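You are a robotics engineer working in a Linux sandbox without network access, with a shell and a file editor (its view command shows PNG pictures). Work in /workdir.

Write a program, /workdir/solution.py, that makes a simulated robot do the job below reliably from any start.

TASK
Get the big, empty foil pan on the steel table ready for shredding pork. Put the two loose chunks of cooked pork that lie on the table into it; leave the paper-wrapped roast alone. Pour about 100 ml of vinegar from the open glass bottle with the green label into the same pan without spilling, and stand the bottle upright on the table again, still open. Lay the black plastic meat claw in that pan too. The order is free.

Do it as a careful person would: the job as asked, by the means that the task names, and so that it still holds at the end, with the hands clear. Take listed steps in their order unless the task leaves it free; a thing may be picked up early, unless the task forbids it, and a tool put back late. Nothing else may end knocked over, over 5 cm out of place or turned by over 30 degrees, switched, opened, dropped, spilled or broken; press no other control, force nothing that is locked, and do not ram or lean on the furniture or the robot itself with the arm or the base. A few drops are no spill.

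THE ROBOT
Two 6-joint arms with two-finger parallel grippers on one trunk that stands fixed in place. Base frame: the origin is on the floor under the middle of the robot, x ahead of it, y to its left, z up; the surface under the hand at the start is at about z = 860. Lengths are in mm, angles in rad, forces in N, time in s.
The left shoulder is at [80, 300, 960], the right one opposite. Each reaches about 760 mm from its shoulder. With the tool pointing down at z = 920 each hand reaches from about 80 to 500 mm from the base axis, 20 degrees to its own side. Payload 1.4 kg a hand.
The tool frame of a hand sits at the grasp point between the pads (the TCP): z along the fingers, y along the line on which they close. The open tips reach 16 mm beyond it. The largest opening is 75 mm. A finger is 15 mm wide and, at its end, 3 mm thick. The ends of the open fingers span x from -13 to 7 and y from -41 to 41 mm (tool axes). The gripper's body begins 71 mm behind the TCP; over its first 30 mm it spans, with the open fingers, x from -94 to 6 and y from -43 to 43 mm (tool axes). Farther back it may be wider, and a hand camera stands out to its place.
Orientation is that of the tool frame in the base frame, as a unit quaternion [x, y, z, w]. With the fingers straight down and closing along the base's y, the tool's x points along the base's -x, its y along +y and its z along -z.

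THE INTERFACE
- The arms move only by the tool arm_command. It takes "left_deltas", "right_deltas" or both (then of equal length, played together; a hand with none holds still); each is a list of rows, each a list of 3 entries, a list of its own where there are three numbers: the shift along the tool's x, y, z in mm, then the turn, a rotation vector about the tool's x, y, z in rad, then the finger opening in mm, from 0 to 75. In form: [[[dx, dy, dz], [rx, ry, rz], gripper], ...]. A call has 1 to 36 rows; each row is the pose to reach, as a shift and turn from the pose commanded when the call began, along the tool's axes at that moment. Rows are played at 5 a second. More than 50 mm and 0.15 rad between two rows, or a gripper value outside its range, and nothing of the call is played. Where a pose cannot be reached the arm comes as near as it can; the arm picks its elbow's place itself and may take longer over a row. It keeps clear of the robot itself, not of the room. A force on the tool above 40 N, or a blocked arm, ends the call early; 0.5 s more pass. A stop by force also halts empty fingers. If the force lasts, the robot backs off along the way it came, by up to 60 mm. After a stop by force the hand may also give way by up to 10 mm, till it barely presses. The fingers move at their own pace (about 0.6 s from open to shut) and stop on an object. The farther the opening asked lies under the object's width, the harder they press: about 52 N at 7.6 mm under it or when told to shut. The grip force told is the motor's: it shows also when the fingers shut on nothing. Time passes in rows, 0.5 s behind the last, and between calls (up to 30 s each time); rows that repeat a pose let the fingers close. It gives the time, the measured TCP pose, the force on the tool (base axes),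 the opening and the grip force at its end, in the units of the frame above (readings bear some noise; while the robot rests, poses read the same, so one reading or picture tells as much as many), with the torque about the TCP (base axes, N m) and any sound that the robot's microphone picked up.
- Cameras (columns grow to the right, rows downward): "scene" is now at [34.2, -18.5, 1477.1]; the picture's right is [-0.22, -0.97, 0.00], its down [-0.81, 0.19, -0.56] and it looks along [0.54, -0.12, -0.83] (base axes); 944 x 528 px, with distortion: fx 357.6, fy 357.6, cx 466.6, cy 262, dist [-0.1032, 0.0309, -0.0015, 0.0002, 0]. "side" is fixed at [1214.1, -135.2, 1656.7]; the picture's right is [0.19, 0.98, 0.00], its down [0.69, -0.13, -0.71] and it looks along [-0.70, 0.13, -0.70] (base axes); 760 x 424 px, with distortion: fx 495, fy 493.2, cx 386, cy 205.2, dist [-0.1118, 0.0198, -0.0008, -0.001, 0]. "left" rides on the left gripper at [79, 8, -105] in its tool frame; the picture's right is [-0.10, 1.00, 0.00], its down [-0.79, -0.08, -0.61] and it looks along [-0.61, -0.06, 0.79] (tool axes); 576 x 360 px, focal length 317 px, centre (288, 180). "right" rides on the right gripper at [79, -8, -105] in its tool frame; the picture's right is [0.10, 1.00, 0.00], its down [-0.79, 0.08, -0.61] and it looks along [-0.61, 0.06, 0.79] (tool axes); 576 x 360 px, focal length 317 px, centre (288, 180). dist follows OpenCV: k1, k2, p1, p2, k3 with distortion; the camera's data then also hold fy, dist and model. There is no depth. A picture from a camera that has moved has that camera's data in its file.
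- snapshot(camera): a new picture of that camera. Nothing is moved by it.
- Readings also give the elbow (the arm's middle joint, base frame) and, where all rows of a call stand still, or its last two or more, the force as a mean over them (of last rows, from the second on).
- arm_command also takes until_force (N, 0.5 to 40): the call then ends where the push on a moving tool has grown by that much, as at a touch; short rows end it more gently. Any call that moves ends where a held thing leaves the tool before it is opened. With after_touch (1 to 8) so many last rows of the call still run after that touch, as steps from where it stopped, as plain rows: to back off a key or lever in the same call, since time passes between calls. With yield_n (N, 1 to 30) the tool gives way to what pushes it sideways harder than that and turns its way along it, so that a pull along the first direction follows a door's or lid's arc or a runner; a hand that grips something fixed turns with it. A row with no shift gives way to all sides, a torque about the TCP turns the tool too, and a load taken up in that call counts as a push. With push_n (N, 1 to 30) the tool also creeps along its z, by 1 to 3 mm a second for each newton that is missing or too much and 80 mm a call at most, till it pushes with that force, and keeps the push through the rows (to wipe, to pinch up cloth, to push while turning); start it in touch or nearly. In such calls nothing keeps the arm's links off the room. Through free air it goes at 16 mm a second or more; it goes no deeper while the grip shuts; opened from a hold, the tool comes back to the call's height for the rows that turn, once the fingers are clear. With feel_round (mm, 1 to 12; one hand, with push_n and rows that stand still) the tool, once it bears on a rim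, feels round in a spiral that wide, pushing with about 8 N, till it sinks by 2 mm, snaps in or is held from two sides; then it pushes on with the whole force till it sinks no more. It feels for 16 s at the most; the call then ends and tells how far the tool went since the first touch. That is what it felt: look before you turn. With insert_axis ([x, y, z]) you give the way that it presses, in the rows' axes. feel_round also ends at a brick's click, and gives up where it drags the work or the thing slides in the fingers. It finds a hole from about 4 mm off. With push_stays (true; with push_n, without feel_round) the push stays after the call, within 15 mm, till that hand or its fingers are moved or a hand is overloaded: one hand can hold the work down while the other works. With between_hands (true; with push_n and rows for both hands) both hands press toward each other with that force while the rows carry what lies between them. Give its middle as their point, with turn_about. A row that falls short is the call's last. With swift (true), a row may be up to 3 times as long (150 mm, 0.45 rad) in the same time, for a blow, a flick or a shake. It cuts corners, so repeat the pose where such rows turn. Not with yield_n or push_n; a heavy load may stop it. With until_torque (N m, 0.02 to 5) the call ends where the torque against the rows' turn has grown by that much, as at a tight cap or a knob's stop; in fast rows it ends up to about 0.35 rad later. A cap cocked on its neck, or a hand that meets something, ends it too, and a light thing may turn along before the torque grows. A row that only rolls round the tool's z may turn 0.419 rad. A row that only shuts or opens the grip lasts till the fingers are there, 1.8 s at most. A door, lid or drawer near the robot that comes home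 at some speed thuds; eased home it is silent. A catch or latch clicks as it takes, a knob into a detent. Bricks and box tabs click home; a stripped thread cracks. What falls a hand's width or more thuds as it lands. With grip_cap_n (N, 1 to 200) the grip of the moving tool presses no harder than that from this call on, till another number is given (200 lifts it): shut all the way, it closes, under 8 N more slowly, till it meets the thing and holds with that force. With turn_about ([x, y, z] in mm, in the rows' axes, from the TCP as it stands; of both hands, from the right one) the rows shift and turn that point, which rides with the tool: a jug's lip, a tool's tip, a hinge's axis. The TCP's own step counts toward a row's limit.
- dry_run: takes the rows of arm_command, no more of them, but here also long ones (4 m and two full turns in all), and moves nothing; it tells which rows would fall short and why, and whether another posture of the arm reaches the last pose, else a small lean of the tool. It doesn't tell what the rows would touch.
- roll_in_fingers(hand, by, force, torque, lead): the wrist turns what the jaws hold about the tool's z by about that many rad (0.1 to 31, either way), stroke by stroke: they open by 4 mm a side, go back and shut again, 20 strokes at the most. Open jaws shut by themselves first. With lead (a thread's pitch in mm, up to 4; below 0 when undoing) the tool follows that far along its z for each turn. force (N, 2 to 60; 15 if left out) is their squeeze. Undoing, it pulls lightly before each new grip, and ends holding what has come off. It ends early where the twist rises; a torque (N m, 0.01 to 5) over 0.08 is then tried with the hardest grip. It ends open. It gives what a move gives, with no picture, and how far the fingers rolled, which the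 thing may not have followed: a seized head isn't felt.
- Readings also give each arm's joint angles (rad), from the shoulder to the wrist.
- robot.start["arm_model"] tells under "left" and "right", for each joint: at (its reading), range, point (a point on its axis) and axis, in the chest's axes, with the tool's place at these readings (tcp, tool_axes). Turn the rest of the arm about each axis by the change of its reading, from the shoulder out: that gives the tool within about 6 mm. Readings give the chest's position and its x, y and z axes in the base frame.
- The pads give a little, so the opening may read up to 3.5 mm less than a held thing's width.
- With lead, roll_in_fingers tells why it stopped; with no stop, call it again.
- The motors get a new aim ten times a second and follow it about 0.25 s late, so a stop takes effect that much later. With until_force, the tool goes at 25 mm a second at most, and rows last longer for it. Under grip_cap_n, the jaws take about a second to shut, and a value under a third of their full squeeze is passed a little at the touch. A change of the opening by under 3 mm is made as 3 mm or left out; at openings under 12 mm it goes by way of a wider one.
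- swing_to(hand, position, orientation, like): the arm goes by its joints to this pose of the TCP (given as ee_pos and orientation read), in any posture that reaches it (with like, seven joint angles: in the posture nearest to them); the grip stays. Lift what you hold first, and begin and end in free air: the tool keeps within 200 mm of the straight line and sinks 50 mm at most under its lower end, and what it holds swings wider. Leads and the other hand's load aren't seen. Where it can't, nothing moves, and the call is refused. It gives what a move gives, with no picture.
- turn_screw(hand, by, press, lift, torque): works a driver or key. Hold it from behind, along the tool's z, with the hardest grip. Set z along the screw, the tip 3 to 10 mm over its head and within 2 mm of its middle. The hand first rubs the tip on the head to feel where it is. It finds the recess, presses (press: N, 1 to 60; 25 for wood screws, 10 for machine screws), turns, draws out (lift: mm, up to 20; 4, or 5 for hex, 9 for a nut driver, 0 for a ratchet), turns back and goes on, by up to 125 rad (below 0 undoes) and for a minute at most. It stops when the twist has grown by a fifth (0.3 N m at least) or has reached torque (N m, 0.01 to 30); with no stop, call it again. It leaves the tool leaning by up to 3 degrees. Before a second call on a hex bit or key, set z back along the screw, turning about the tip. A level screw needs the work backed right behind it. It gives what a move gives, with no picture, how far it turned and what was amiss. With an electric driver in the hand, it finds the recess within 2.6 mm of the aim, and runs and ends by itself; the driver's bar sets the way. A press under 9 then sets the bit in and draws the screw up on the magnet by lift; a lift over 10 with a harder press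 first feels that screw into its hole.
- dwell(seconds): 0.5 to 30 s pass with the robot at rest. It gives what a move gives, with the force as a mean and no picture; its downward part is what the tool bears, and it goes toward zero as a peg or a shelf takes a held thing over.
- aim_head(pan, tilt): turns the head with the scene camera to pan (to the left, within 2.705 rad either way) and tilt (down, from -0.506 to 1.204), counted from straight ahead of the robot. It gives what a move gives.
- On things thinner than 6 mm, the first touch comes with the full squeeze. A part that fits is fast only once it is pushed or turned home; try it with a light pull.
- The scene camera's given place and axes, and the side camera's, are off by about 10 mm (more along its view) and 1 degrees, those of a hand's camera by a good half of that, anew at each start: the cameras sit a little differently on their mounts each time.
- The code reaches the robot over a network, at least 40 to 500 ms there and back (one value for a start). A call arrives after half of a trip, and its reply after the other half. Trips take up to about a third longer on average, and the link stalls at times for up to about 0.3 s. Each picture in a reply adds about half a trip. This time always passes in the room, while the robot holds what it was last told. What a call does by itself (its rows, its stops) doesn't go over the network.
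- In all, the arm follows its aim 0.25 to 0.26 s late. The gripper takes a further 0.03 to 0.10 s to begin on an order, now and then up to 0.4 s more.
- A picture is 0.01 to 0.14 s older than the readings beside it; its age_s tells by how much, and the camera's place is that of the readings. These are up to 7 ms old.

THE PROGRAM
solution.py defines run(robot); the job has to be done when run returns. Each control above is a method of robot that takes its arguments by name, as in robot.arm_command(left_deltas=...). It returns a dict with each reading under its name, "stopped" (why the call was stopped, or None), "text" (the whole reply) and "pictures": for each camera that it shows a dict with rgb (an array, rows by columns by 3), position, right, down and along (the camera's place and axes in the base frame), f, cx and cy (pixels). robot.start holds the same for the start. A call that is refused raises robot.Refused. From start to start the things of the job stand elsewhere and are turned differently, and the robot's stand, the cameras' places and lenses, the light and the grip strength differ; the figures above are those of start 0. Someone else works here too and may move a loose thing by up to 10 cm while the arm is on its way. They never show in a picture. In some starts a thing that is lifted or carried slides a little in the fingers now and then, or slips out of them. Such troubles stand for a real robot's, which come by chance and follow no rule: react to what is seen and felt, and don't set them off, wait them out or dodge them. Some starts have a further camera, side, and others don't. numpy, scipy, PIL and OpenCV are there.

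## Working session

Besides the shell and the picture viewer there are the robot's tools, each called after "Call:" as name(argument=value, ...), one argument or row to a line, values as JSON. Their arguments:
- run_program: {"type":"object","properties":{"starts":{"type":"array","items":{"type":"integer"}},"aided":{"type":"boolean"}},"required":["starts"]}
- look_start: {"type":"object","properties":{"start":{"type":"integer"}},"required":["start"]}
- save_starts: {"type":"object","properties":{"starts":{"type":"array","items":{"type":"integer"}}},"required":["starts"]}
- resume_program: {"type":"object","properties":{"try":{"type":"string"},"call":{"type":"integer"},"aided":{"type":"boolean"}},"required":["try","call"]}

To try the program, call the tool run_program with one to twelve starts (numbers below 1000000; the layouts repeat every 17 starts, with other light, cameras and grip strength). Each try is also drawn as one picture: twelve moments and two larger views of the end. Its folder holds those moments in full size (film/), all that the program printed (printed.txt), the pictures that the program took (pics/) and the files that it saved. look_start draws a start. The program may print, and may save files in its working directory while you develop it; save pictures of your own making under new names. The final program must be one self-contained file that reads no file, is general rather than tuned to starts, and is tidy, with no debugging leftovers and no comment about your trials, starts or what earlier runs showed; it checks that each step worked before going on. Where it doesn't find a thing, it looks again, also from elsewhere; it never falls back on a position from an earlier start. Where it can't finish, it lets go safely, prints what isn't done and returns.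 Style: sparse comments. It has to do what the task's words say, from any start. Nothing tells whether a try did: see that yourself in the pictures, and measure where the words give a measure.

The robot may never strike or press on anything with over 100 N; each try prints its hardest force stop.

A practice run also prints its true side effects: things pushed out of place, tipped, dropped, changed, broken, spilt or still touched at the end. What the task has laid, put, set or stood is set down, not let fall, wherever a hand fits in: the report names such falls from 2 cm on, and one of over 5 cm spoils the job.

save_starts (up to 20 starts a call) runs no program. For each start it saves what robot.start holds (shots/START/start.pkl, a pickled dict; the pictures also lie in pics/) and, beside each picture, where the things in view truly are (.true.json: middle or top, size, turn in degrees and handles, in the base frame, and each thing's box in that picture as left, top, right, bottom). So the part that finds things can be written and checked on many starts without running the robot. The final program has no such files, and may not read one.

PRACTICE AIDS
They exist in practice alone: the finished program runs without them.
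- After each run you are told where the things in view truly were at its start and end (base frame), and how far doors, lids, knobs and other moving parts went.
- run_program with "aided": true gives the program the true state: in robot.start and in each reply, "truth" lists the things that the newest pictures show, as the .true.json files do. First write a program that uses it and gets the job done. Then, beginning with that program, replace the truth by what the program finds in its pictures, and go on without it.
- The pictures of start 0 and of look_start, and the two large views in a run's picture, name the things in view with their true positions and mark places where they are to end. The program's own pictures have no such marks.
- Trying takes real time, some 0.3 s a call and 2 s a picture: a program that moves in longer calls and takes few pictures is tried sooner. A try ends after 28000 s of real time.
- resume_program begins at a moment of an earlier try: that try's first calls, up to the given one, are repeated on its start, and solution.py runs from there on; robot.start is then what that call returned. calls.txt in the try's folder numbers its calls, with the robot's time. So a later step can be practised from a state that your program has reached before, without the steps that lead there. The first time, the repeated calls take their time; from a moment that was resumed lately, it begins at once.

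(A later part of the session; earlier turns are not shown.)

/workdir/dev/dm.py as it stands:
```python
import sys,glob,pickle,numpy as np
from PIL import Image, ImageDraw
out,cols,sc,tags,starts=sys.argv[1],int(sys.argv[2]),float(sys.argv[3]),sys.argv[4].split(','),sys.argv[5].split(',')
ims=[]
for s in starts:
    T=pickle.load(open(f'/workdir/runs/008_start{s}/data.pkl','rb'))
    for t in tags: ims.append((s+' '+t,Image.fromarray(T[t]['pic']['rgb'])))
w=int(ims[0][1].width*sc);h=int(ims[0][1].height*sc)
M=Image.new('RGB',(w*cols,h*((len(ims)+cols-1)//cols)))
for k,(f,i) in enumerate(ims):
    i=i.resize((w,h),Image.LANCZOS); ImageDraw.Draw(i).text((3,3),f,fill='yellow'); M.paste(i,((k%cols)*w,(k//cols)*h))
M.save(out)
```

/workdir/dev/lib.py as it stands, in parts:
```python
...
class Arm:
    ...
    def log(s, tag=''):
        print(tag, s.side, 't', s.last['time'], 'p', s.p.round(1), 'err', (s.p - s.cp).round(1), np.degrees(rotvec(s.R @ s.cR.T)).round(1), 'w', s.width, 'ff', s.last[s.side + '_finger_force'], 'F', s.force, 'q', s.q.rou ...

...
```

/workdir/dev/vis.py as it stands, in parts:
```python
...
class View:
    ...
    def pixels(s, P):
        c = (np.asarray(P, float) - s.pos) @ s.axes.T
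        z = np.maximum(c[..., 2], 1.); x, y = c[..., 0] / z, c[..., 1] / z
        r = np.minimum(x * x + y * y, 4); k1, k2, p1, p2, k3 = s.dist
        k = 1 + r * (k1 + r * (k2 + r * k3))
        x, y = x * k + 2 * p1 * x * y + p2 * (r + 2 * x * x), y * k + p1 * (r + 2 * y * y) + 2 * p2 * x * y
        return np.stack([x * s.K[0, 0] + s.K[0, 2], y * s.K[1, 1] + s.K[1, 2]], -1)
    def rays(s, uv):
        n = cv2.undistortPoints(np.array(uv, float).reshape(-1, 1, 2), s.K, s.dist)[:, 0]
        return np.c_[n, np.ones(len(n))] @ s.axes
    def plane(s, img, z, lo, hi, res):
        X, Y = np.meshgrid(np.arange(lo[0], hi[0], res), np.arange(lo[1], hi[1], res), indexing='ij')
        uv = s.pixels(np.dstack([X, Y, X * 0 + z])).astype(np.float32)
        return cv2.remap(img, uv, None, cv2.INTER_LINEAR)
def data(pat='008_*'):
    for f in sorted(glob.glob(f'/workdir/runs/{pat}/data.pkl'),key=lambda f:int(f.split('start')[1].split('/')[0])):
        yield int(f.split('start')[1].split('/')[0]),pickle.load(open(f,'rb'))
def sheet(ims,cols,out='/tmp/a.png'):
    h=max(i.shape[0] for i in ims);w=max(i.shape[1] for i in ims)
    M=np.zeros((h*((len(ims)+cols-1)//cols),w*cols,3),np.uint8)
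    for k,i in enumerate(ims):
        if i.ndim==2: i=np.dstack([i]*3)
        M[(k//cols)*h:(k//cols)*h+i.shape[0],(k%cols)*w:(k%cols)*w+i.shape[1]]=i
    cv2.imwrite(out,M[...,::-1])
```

View /tmp/a.png

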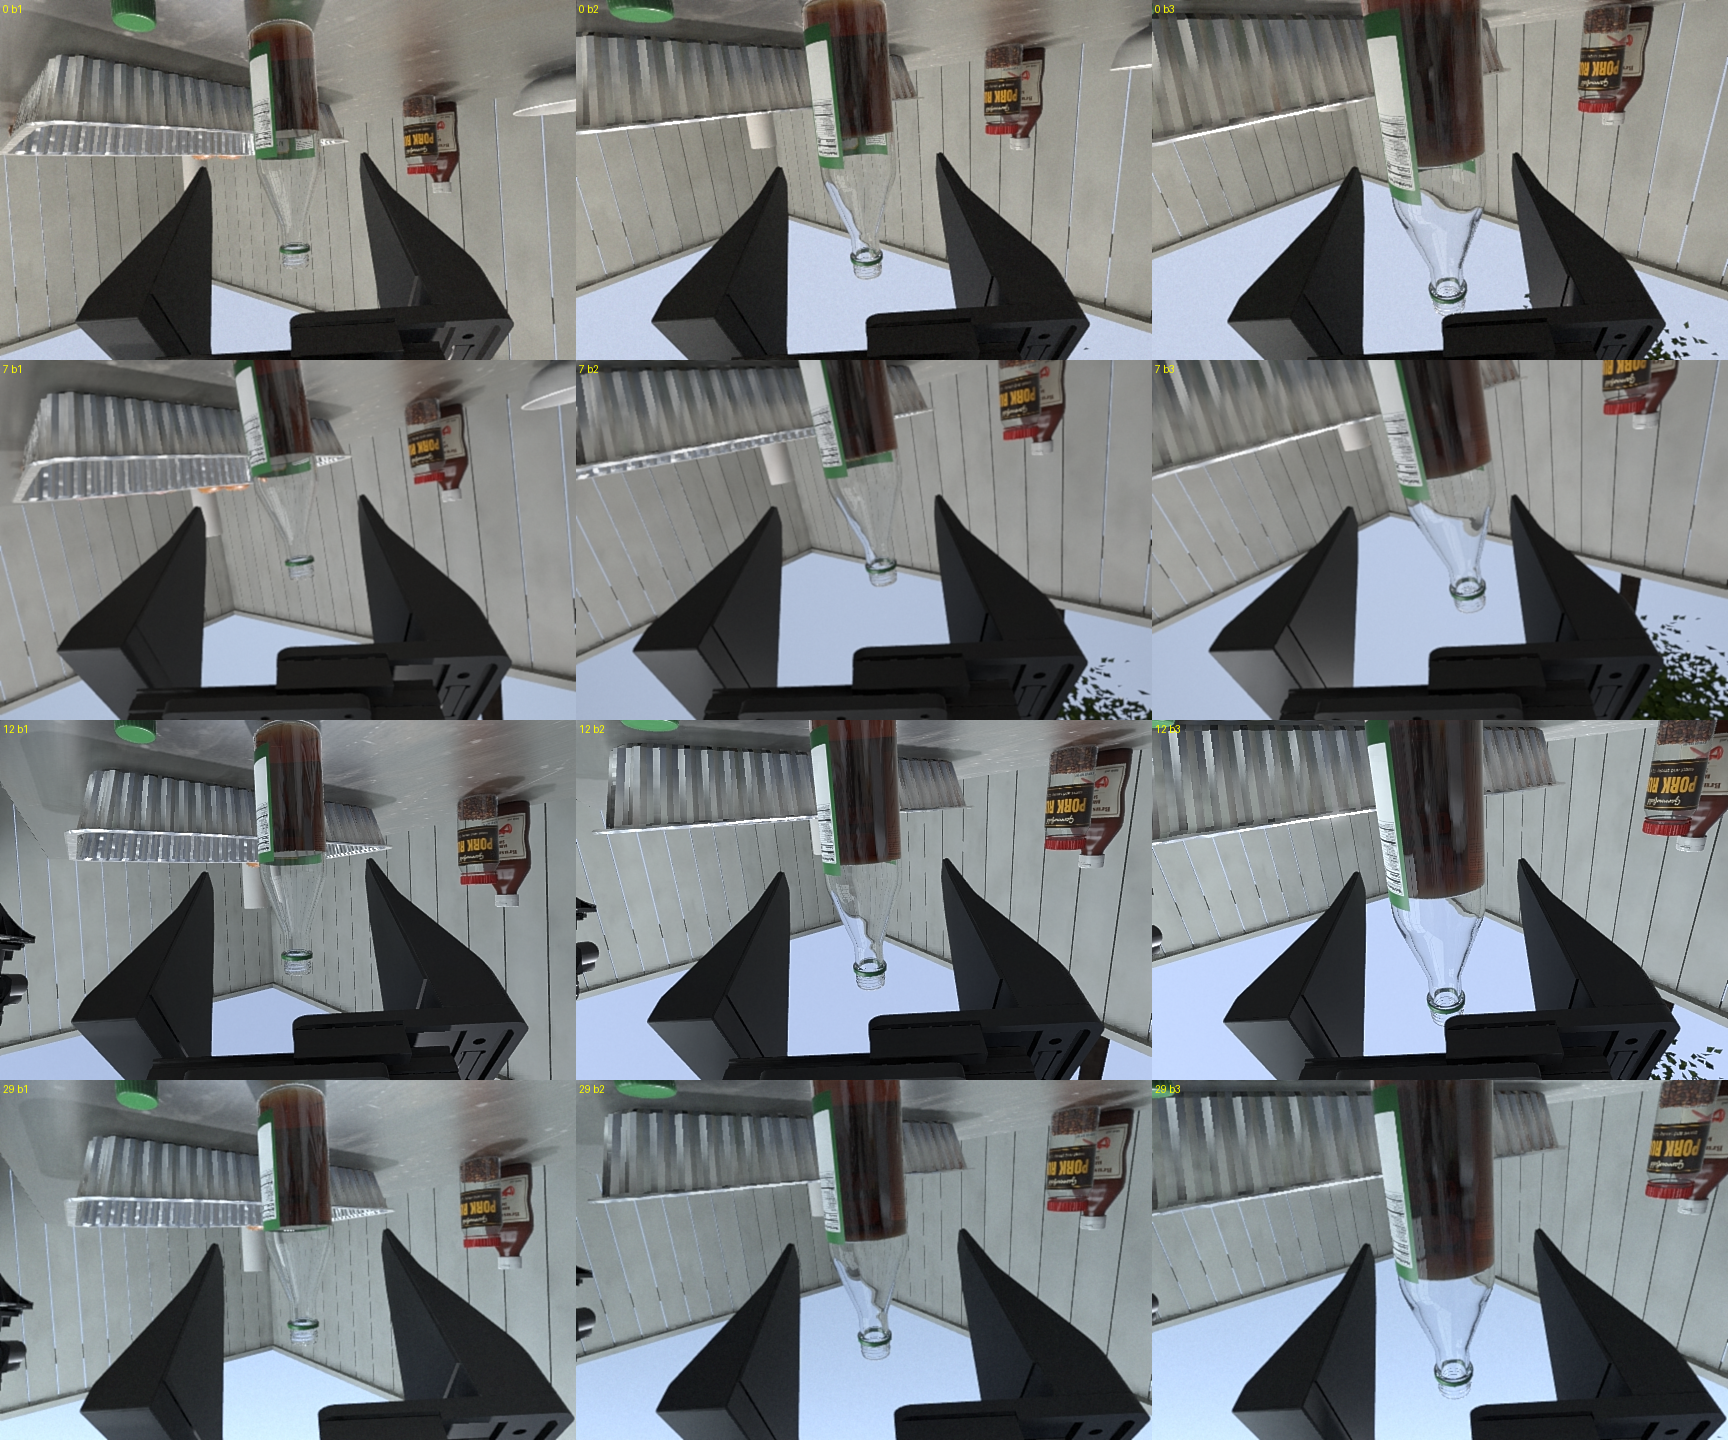

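```bash
cd /workdir/dev; cat > t3.py <<'E'
from vis import *
import sys
def tips(gray):
    dark=(cv2.GaussianBlur(gray,(0,0),.8)<.55*np.percentile(gray[60:200,120:460],40)).astype(np.uint8)
    dark=cv2.morphologyEx(dark,cv2.MORPH_OPEN,np.ones((3,3),np.uint8))
    n,lab=cv2.connectedComponents(dark)
    out=[]
    for u0,u1 in((150,288),(310,450)):
        l=lab[:,u0:u1]; k=np.bincount(l[230:290][l[230:290]>0]).argmax()
        v,u=np.nonzero(l==k); top=v<v.min()+4
        out.append((u[top].mean()+u0,v.min()))
    return np.array(out)
ims=[];O={'left':[],'right':[]}
for s,T in data():
    S=pickle.load(open(f'../shots/{s}/start.pkl','rb'))
    for side,tags in(('left',['b1']),('right',['p0a'])):
        pics=[S['pictures'][side]]+[T[t]['pic'] for t in tags]
        g=np.max([p['rgb'].max(2) for p in pics],0)
        t=tips(g)
        v=View(pics[0]); p=np.array(S[side+'_ee_pos']);R=Rot.from_quat(S[side+'_orientation']).as_matrix()
        d=v.rays(t)@R; c=(v.pos-p)@R
        P=c+d*((16-c[2])/d[:,2:]); O[side].append(P.ravel())
        print(s,side,t.round(1).ravel(),c.round(1),P.round(1).ravel(),pics[0]['f'])
        im=np.dstack([g]*3)
        for q in t: cv2.circle(im,tuple(int(x) for x in q),2,(255,0,0),-1)
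        ims.append(im[90:250,150:450])
for k in O: print(k,np.mean(O[k],0).round(1),np.std(O[k],0).round(1))
sheet(ims,6)
E
python t3.py
```

```text
0 left [203.2 172.  364.1 154. ] [  79.2    8.2 -105.6] [ -5.6 -40.8  16.   -2.8  34.9  16. ] 316.9
0 right [216.6 158.  381.2 162. ] [  78.6   -8.1 -104.2] [ -4.4 -32.5  16.    0.9  42.6  16. ] 316.9
2 left [216. 159. 394. 129.] [  78.8    7.4 -105.5] [  0.9 -33.8  16.    8.5  46.2  16. ] 316.9
2 right [225.8 155.  388.8 156. ] [  79.5   -7.5 -104.5] [ -1.9 -28.1  16.    4.9  45.5  16. ] 316.9
3 left [204.8 174.  382.4 154. ] [  79.     7.2 -105.8] [ -7.1 -41.2  16.   -4.1  42.5  16. ] 316.9
3 right [212.8 149.  378.8 158. ] [  79.8   -7.6 -104.1] [  1.7 -33.3  16.    4.1  41.5  16. ] 316.9
5 left [194.7 159.  387.3 138. ] [  79.1    8.4 -105.6] [  1.8 -42.5  16.    4.4  44.9  16. ] 316.9
5 right [200.6 151.  375.3 159. ] [  78.9   -8.  -104.2] [ -1.1 -39.7  16.    2.3  39.3  16. ] 316.9
7 left [196.7 149.  362.8 136. ] [  79.4    8.2 -105.6] [  7.2 -40.5  16.    6.7  33.9  16. ] 316.9
7 right [201.1 150.  371.  154. ] [  78.7   -7.9 -104.4] [ -1.1 -39.5  16.    4.4  36.8  16. ] 316.9
8 left [214.7 176.  387.  158. ] [  79.6    7.3 -105.6] [ -8.7 -36.6  16.   -6.1  45.   16. ] 316.9
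8 right [205.8 154.  380.4 166. ] [  79.5   -6.9 -104.3] [ -2.3 -36.3  16.   -1.   44.   16. ] 316.9
9 left [199.  161.  359.6 147. ] [  78.8    7.4 -104.5] [  1.  -41.3  16.    1.2  31.8  16. ] 316.9
9 right [202.7 150.  375.6 158. ] [  79.1   -7.6 -104.2] [ -0.7 -38.2  16.    2.6  39.9  16. ] 316.9
10 left [202.  174.  364.1 151. ] [  78.6    7.6 -105.3] [ -7.2 -42.1  16.   -1.8  34.3  16. ] 316.9
10 right [197.  146.  370.8 160. ] [  80.    -7.6 -104.3] [  2.2 -40.6  16.    2.2  38.1  16. ] 316.9
12 left [204.6 157.  369.9 139. ] [  79.2    7.6 -105.2] [  2.5 -38.1  16.    4.8  36.7  16. ] 316.9
12 right [200.1 131.  376.3 144. ] [  79.6   -7.8 -104.4] [  9.5 -38.8  16.   10.8  38.2  16. ] 316.9
14 left [203.8 163.  399.2 128. ] [  79.1    8.3 -105.5] [ -0.9 -39.2  16.    8.9  49.2  16. ] 316.9
14 right [202.5 140.  371.2 145. ] [  79.1   -8.5 -104.3] [  4.8 -38.7  16.    9.4  35.4  16. ] 316.9
16 left [207.  166.  380.2 135. ] [  79.4    7.1 -105.5] [ -2.7 -39.   16.    6.2  40.6  16. ] 316.9
16 right [201.2 153.  367.7 156. ] [  79.1   -6.9 -104.5] [ -2.5 -38.5  16.    3.3  36.6  16. ] 316.9
29 left [214.  165.  386.7 149. ] [  79.7    7.9 -105.7] [ -1.8 -34.7  16.   -0.8  45.   16. ] 316.9
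29 right [209.8 134.  393.8 143. ] [  78.6   -7.5 -104.6] [  7.5 -34.5  16.   10.9  46.   16. ] 316.9
left [ -1.7 -39.2  16.    2.1  40.4  16. ] [4.5 2.7 0.  4.9 5.6 0. ]
right [  1.  -36.6  16.    4.6  40.3  16. ] [4.1 3.6 0.  3.7 3.4 0. ]
```

View /tmp/a.png

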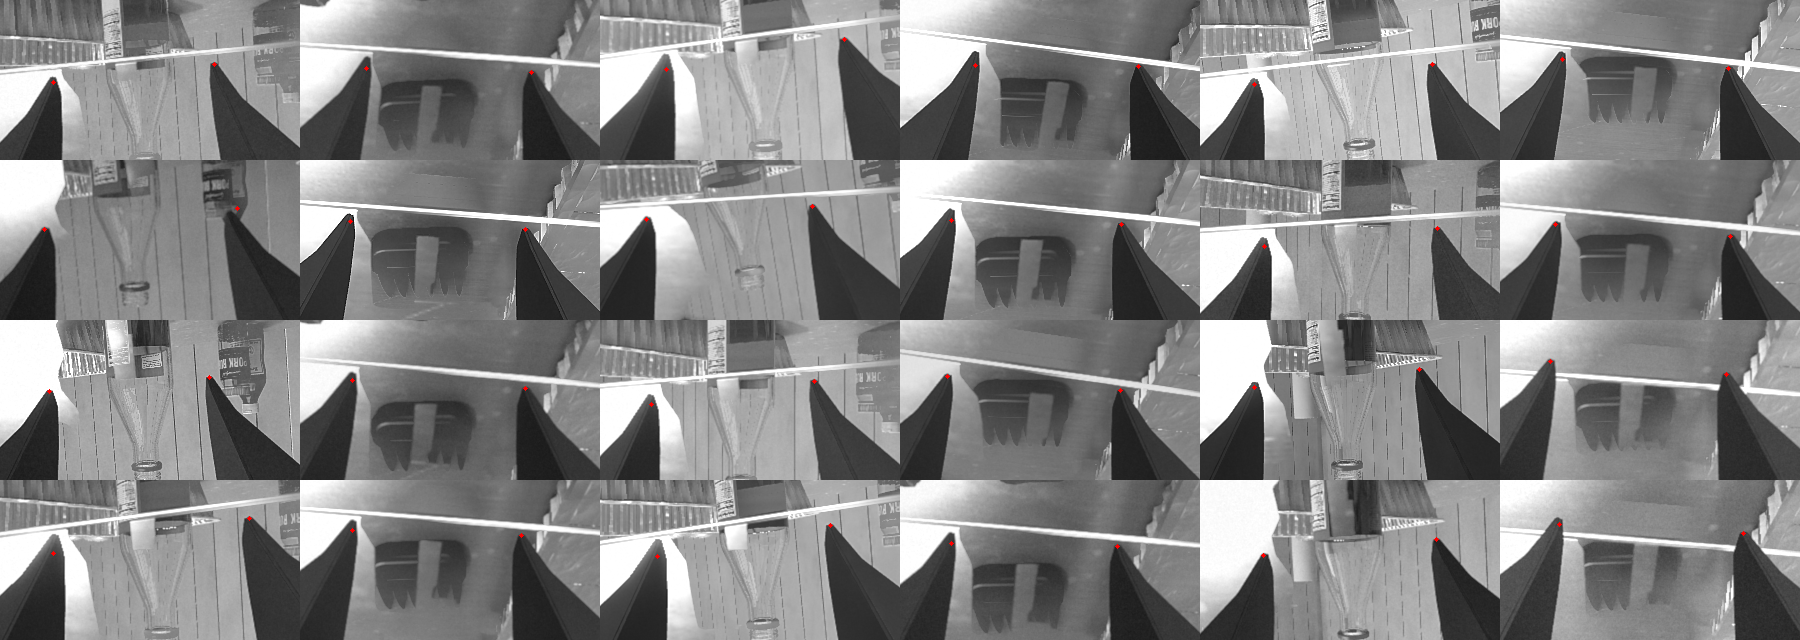

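```bash
cd /workdir/dev; cat > t4.py <<'E'
from vis import *
T=dict(data('008_start12'))[12]
ims=[]
for tag in('b3','cb'):
    im=T[tag]['pic']['rgb'][110:340,60:540]
    im=(255*(im/255.)**.6).astype(np.uint8)
    im=cv2.resize(im,None,fx=3,fy=3,interpolation=cv2.INTER_CUBIC)
    for u in range(60,540,20):
        cv2.putText(im,str(u),((u-60)*3,10),0,.35,(255,255,0)); im[::6,(u-60)*3+1]=(255,255,0)
    for v in range(120,340,20):
        cv2.putText(im,str(v),(0,(v-110)*3),0,.35,(255,255,0)); im[(v-110)*3+1,::6]=(255,255,0)
    ims.append(im)
sheet(ims,1)
E
python t4.py
```

```text
(no output)
```

View /tmp/a.png

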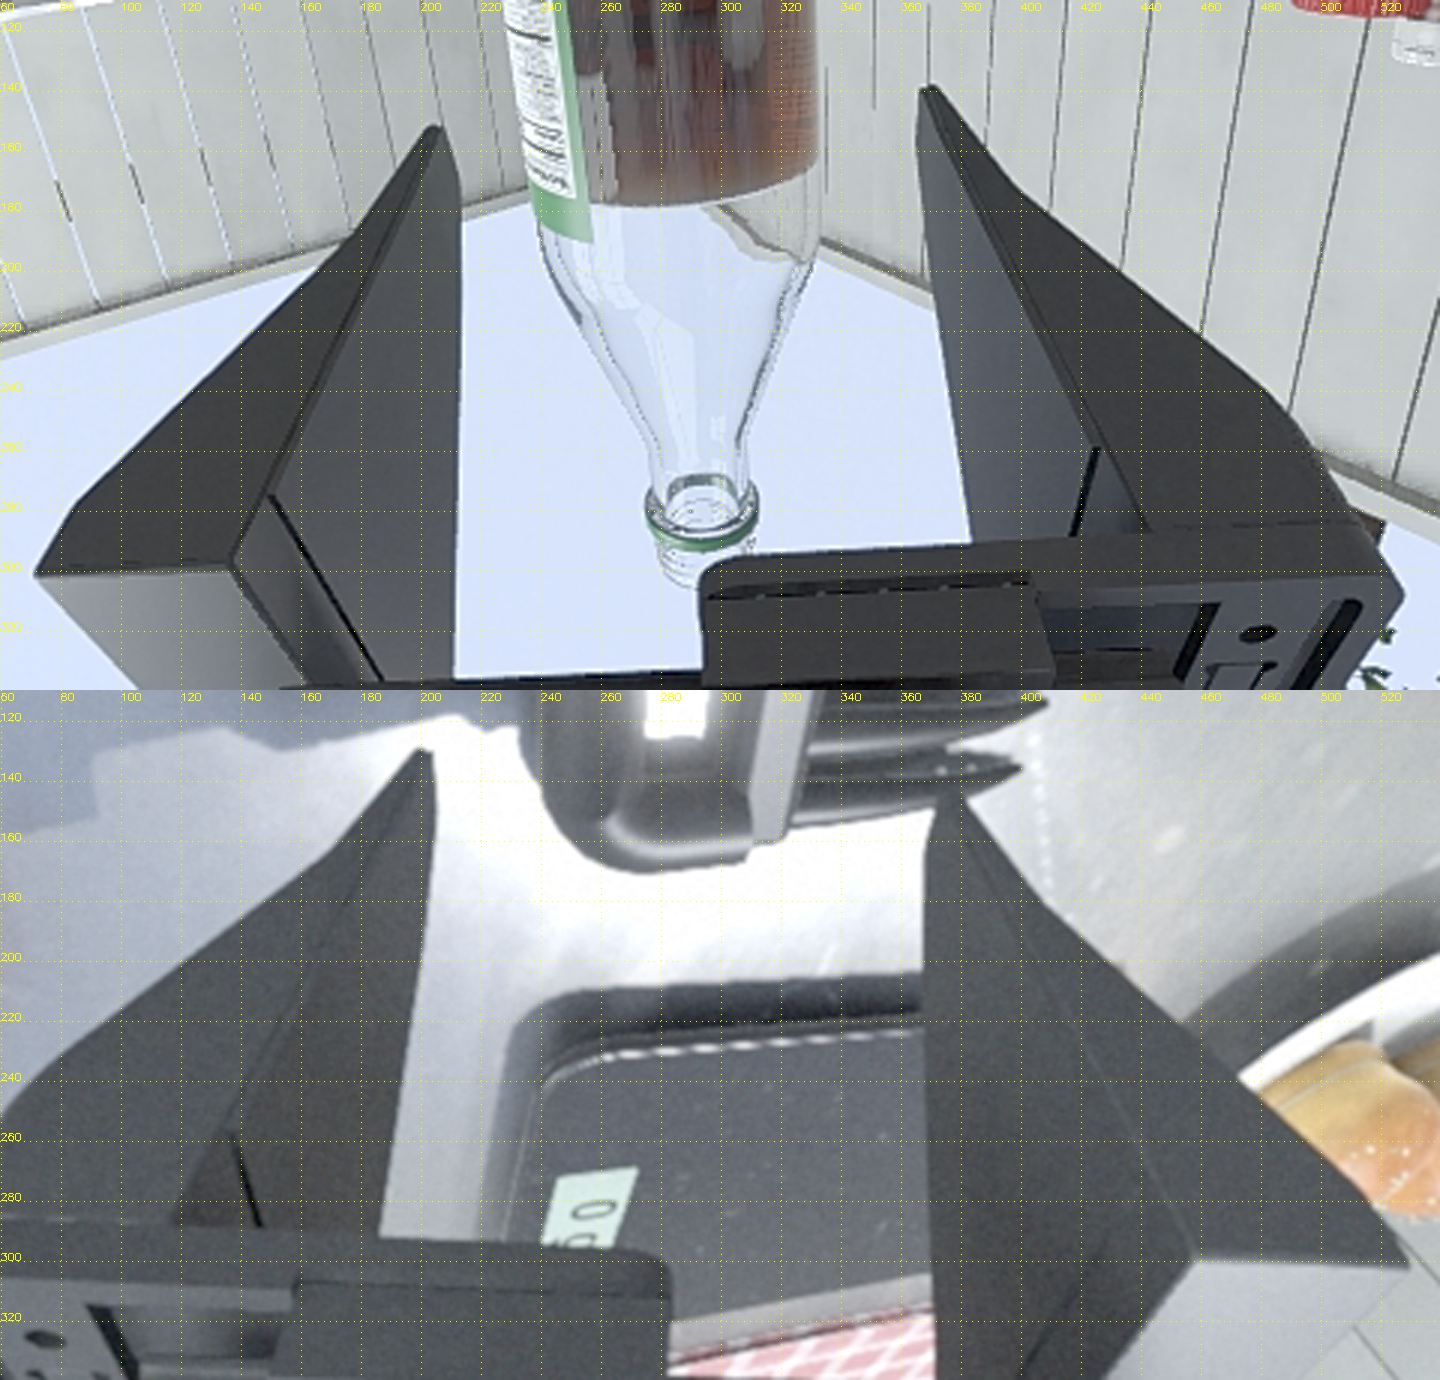

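```bash
cd /workdir/dev; cat >> vis.py <<'E'
def sample(img, uv):
    m = np.ascontiguousarray(uv.reshape(-1, uv.shape[-2], 2), np.float32)
    out = cv2.remap(img, m, None, cv2.INTER_LINEAR, borderMode=cv2.BORDER_REPLICATE)
    return out.reshape(uv.shape[:-1] + img.shape[2:])
def climb(score, x, spread, rounds=10, n=300):
    rng = np.random.default_rng(0)
    best = x = np.array(x, float); spread = np.array(spread, float)
    for _ in range(rounds):
        X = x + spread * rng.standard_normal((n, len(x))); X[0] = best
        s = score(X); order = np.argsort(-s); elite = X[order[:n // 10]]
        best, x, spread = elite[0], elite.mean(0), .3 * spread + .7 * elite.std(0)
    return best, s.max()
def along(corners, n):
    c = np.array(corners, float); d = np.r_[0, np.cumsum(np.linalg.norm(np.diff(c, axis=0), axis=1))]
    return np.stack([np.interp(np.linspace(0, d[-1], n), d, k) for k in c.T], -1)
E
cat > t5.py <<'E'
from vis import *
C=[]
for s,T in data():
    S=pickle.load(open(f'../shots/{s}/start.pkl','rb'))
    for side,tags in(('left',['b1','b3']),('right',['p0a','p1a'])):
        pics=[S['pictures'][side]]+[T[t]['pic'] for t in tags]
        g=np.log(np.mean([p['rgb'].max(2) for p in pics],0).astype(np.float32)+10)
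        v=View(pics[0]); p=np.array(S[side+'_ee_pos']);R=Rot.from_quat(S[side+'_orientation']).as_matrix()
        v.axes=v.axes@R; v.pos=np.array([79,8 if side=='left' else -8,-105.]); C.append((s,side,v,g))
v=[c for c in C if c[0]==12][0][2]
for uv in[(207,153),(213,173),(211,330),(366,140),(365,158),(383,290)]:
    d=v.rays([uv])[0]; print('in',(v.pos+d*((np.sign(uv[0]-288)*37.5-v.pos[1])/d[1])).round(1))
for uv in[(201,153),(175,190),(85,278),(372,139),(398,172),(486,243)]:
    d=v.rays([uv])[0]; print('out',(v.pos+d*((7-v.pos[0])/d[0])).round(1))
def model(m):
    return np.array([[m[0],37.5,-25],[m[1],37.5,16],[m[2],37.5,16],[m[2],m[3],16],[m[4],m[5],-2],[m[6],m[7],-25]])
def score(v,g,F,t):
    tot=0
    for sg in(1,-1):
        P=along(F,50)*[1,sg,1]
        uv=v.pixels(P-t[:,None]); d=np.gradient(uv,axis=1); n=sg*d[...,::-1]*[1,-1]/np.linalg.norm(d,axis=-1,keepdims=True)
        for k in(1.5,5): tot=tot+np.clip(sample(g,uv+k*n)-sample(g,uv-k*n),-.5,.5).mean(1)
    return tot/2
m=np.array([-22,-4,3,40,7,45,9,58.])
for it in range(4):
    res=[climb(lambda t:score(v,g,model(m),t),[0,0,0],[5,5,5]) for s,side,v,g in C]
    t=np.array([r[0] for r in res]); print(m.round(1),t.mean(0).round(1),t[::2].mean(0).round(1),t.std(0).round(1),np.mean([r[1] for r in res]),np.min([r[1] for r in res]))
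    tt=t-t.mean(0)
    m,_=climb(lambda M:np.array([np.mean([score(c[2],c[3],model(k),u[None])[0] for c,u in zip(C,tt)]) for k in M]),m,[2]*8,8,80)
ims=[]
for (s,side,v,g),u in zip(C,t):
    im=np.dstack([np.clip(np.exp(g)-10,0,255).astype(np.uint8)]*3)
    for sg in(1,-1):
        for q in v.pixels(along(model(m),50)*[1,sg,1]-(u-t.mean(0))): im[int(round(q[1])),int(round(q[0]))]=(255,0,0)
    ims.append(im[100:280,140:440])
sheet(ims,6); print(m.round(1),t.round(1))
E
time python t5.py
```

```text
in [  1.9 -37.5  20.2]
in [ -9.9 -37.5  20.2]
in [-51.  -37.5 -37.2]
in [-1.2 37.5 25.2]
in [-11.3  37.5  24.9]
in [-46.6  37.5 -25.5]
out [  7.  -37.2  12.3]
out [  7.  -41.8 -12.7]
out [  7.  -57.3 -50.4]
out [ 7.  37.1 12.2]
out [  7.   41.4 -12. ]
out [  7.   55.8 -46.8]
[-22.  -4.   3.  40.   7.  45.   9.  58.] [10.3 -1.3 -1.8] [11.1 -0.9 -1.1] [5.  3.8 4.6] 0.6476405 0.5933554
[-27.4  -9.5   3.5  40.3   1.9  44.8   2.4  52.8] [ 1.9 -1.4 -2.8] [ 2.8 -0.7 -2.5] [5.2 3.9 4.9] 0.89432305 0.79841423
[-34.  -12.6   4.   40.7   2.7  44.6   1.9  52.2] [ 0.9 -1.3 -0.6] [ 1.7 -0.8 -0.1] [5.2 3.9 5.1] 0.9479682 0.8907926
[-34.4  -9.1   3.5  40.8   2.7  44.5   2.8  51.4] [ 1.3 -1.3 -1.6] [ 2.  -0.8 -1.1] [5.2 3.8 5. ] 0.9781602 0.91314876
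[-35.8  -6.    3.5  41.2   2.3  44.8   4.3  50. ] [[ 10.2   3.3  -6.1]
 [  5.9  -6.   -5. ]
 [ -5.3  -7.5   0. ]
 [  3.9  -9.3  -8. ]
 [  3.4  -1.7   5.4]
 [  2.6  -3.7  -4.6]
 [ -3.8   0.1   7.2]
 [  0.4   0.5   0.9]
 [  0.8   5.   -7.6]
 [  0.7   1.   -3.4]
 [  7.   -3.8   2.9]
 [  3.2  -3.1   2.7]
 [  8.    5.3  -9.1]
 [  0.7  -0.3   0.6]
 [  7.9   3.5  -4.6]
 [  2.2   1.6   0.4]
 [  3.4   0.7  -7.9]
 [ -5.1  -0.3  -1.6]
 [-11.2  -6.    9.3]
 [ -1.3   0.5  -6.7]
 [ -0.5  -2.6  -3.5]
 [  3.8   1.3  -4.2]
 [  4.5  -5.4   0.5]
 [ -9.7  -4.7   4.1]]
real	0m17.880s
user	0m17.:00s
sys	0m0.068s
```

View /tmp/a.png

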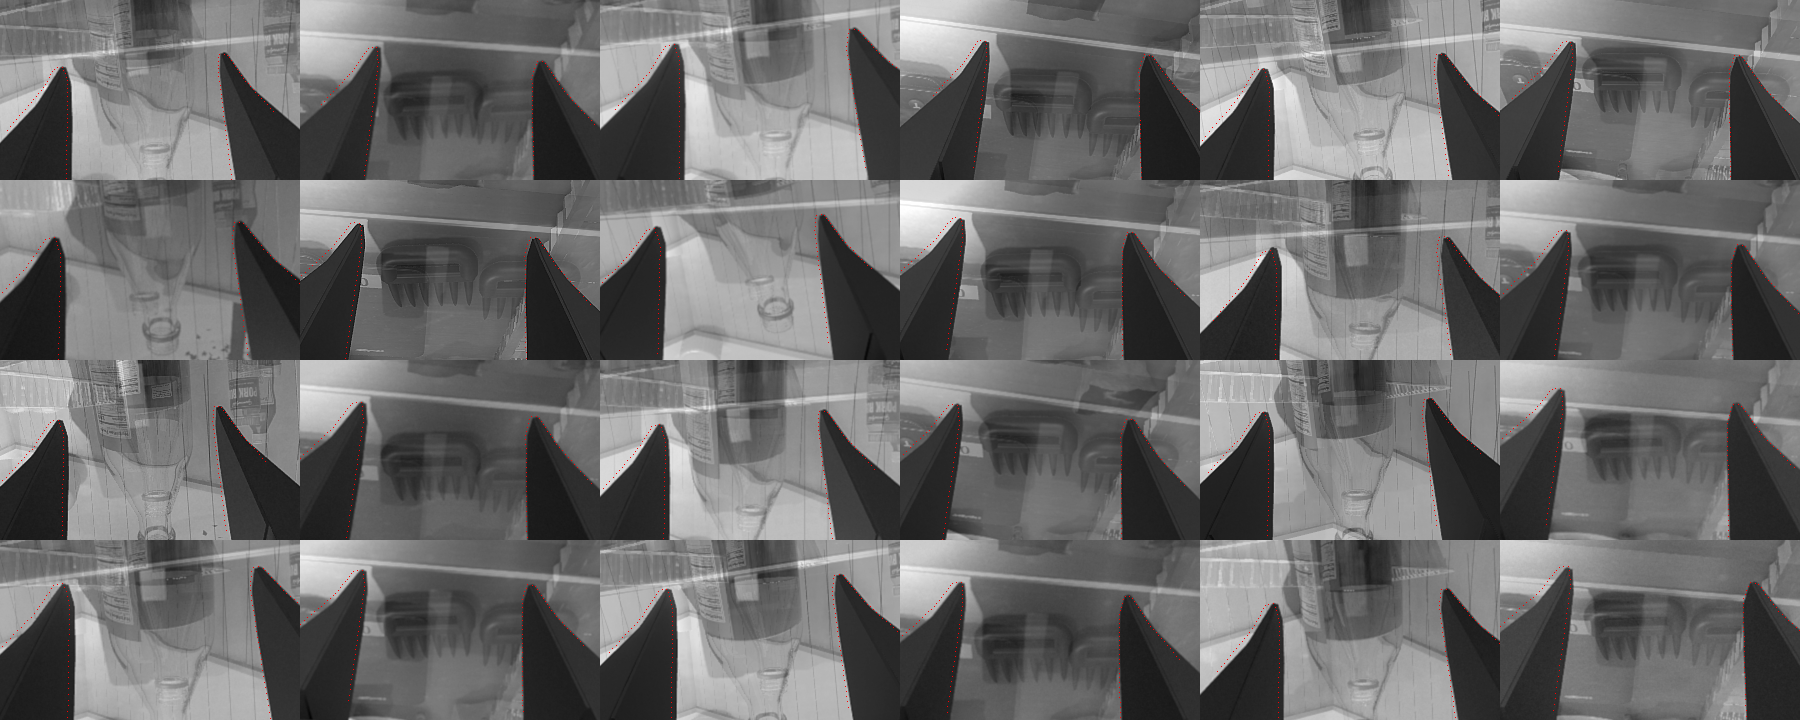

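```bash
cd /workdir/dev; sed -i 's/tt=t-t.mean(0)$/tt=t-t.mean(0)*[1,0,1]/; s/m=np.array(\[-22,-4,3,40,7,45,9,58.\])/m=np.array([-34,-9,3.5,40.7,2.7,44.5,2.8,52.])/' t5.py; python t5.py | head -6; python dm.py /tmp/a.png 4 0.8 p0a,p0b,p1a,p1b 0,3,5,12,16
```

```text
in [  1.9 -37.5  20.2]
in [ -9.9 -37.5  20.2]
in [-51.  -37.5 -37.2]
in [-1.2 37.5 25.2]
in [-11.3  37.5  24.9]
in [-46.6  37.5 -25.5]
```

View /tmp/a.png

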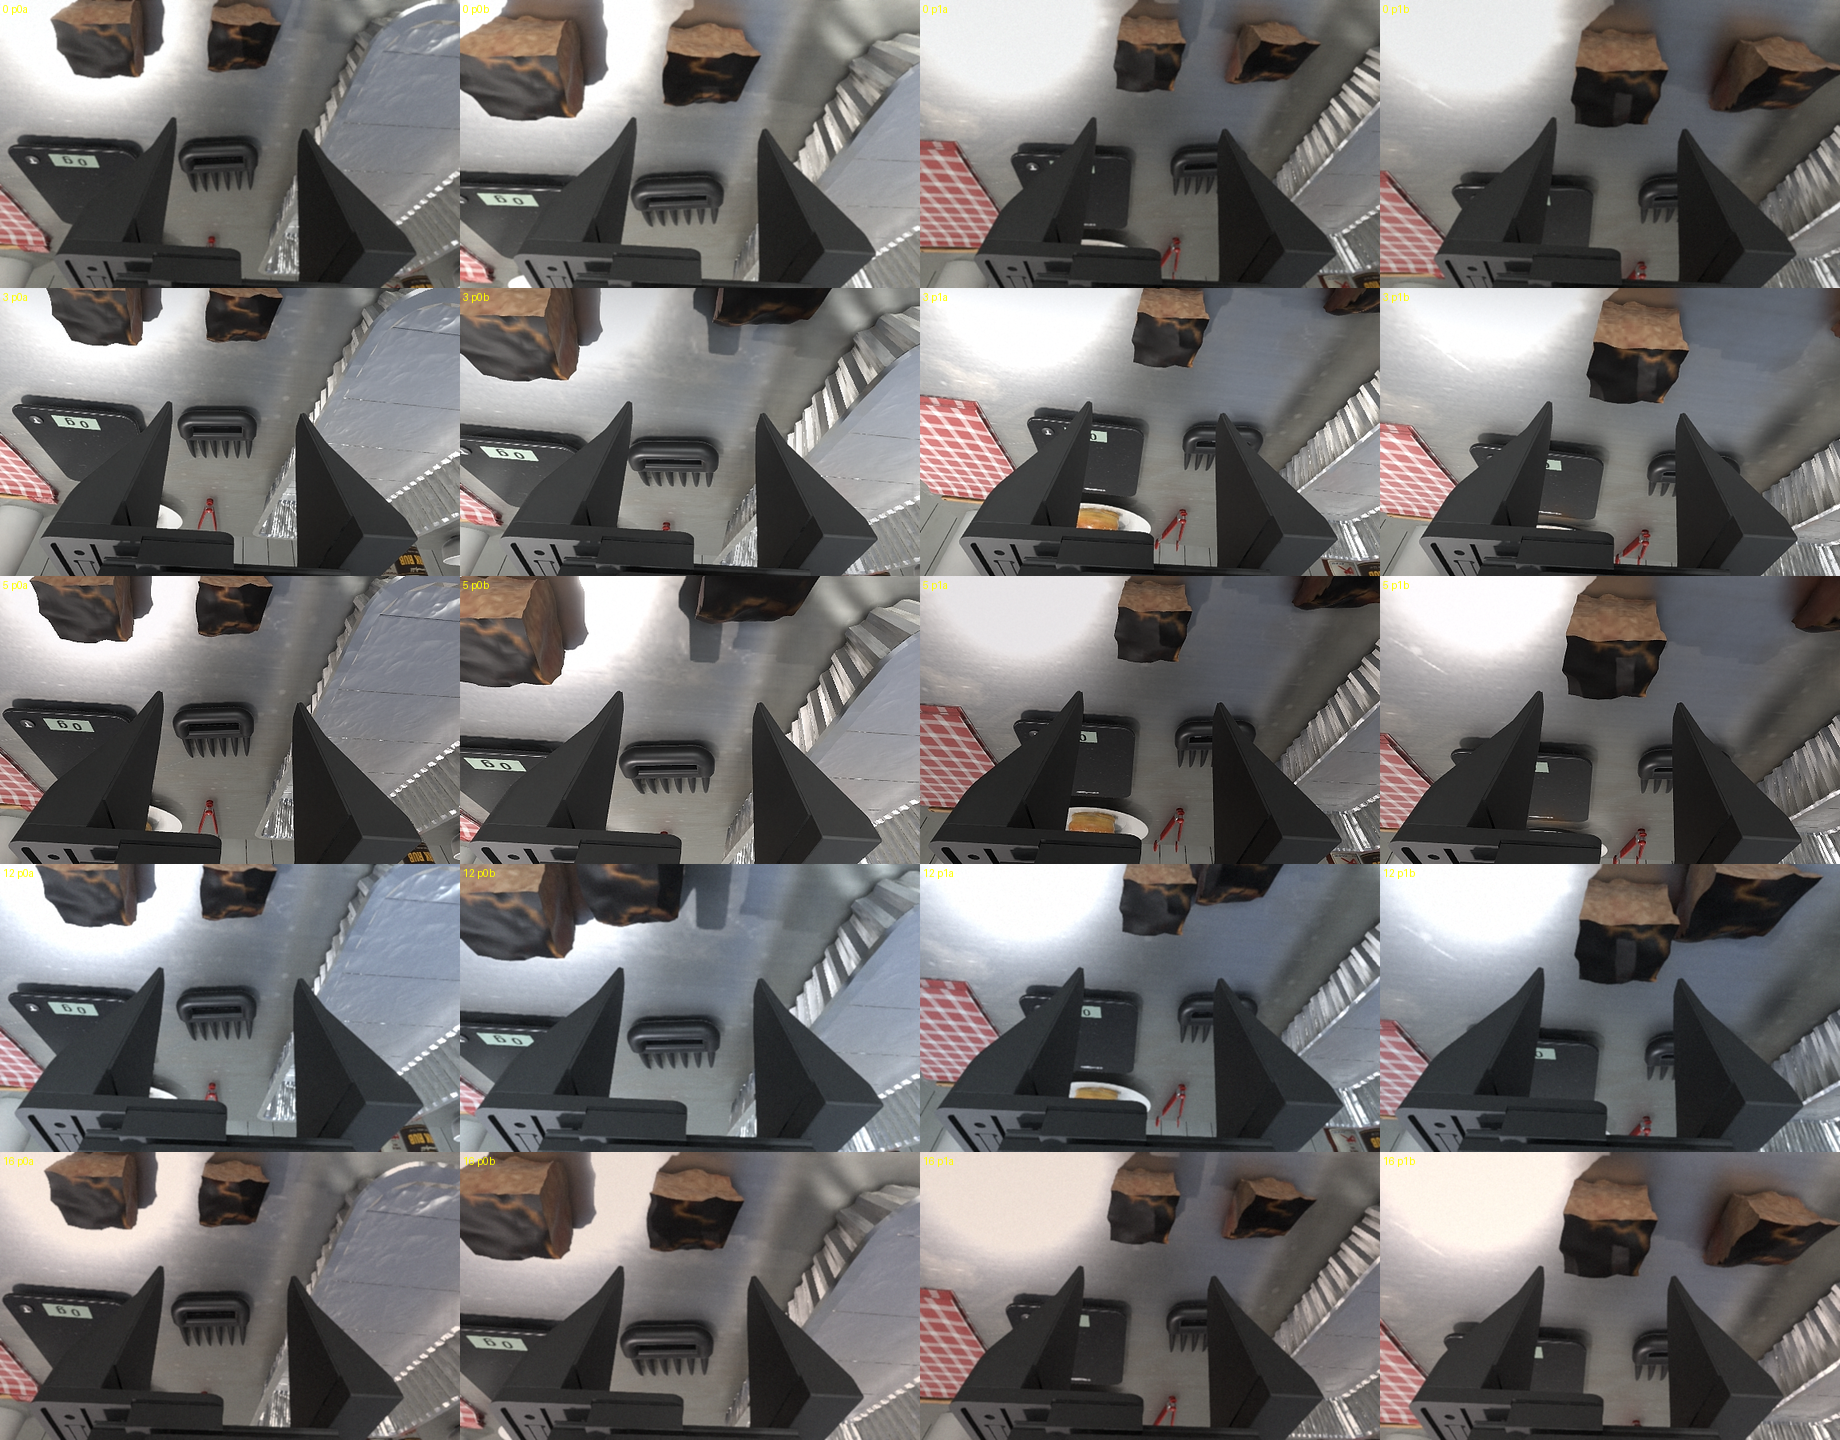

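```bash
cd /workdir/dev; python t5.py > /tmp/o.txt; sed -n '13,18p' /tmp/o.txt; cat > t6.py <<'E'
from vis import *
ims=[]
for s,T in data():
    if s not in (0,7,12,16): continue
    for tag in('ca','cb','p0a','scene'):
        v=View(T[tag]['pic']); c=[t for t in T[tag]['truth'] if 'claw' in t['name']][0]['centre']
        im=v.plane(v.rgb,873,(c[0]-110,c[1]-110),(c[0]+110,c[1]+110),.5)[::-1,::-1]
        im=np.ascontiguousarray((255*(im/255.)**.7).astype(np.uint8))
        im[20::40,::4]=(255,255,0); im[::4,20::40]=(255,255,0)
        ims.append(im)
sheet(ims,4)
E
python t6.py
```

```text
[-34.   -9.    3.5  40.7   2.7  44.5   2.8  52. ] [ 1.5 -1.3 -1.6] [ 2.3 -0.8 -1. ] [5.3 3.8 5. ] 0.97982025 0.9107233
[-38.  -11.    3.6  40.    1.8  44.2   2.8  51.1] [ 0.1 -1.3  0. ] [ 0.8 -0.8  0.5] [5.1 3.8 5. ] 0.9875024 0.9381559
[-37.6 -10.5   3.4  40.2   1.9  43.9   3.5  50.2] [ 0.  -1.3 -0.2] [ 0.8 -0.8  0.2] [5.1 3.8 5.1] 0.9896198 0.9400574
[-38.  -10.7   3.6  40.    1.7  44.1   3.9  50. ] [-0.  -1.3 -0.1] [ 0.7 -0.8  0.4] [5.1 3.8 4.9] 0.98950225 0.94247407
[-37.7 -10.7   3.5  40.    1.9  43.9   4.1  49.9] [[  8.8   3.2  -4.5]
 [  4.3  -5.8  -2.7]
```

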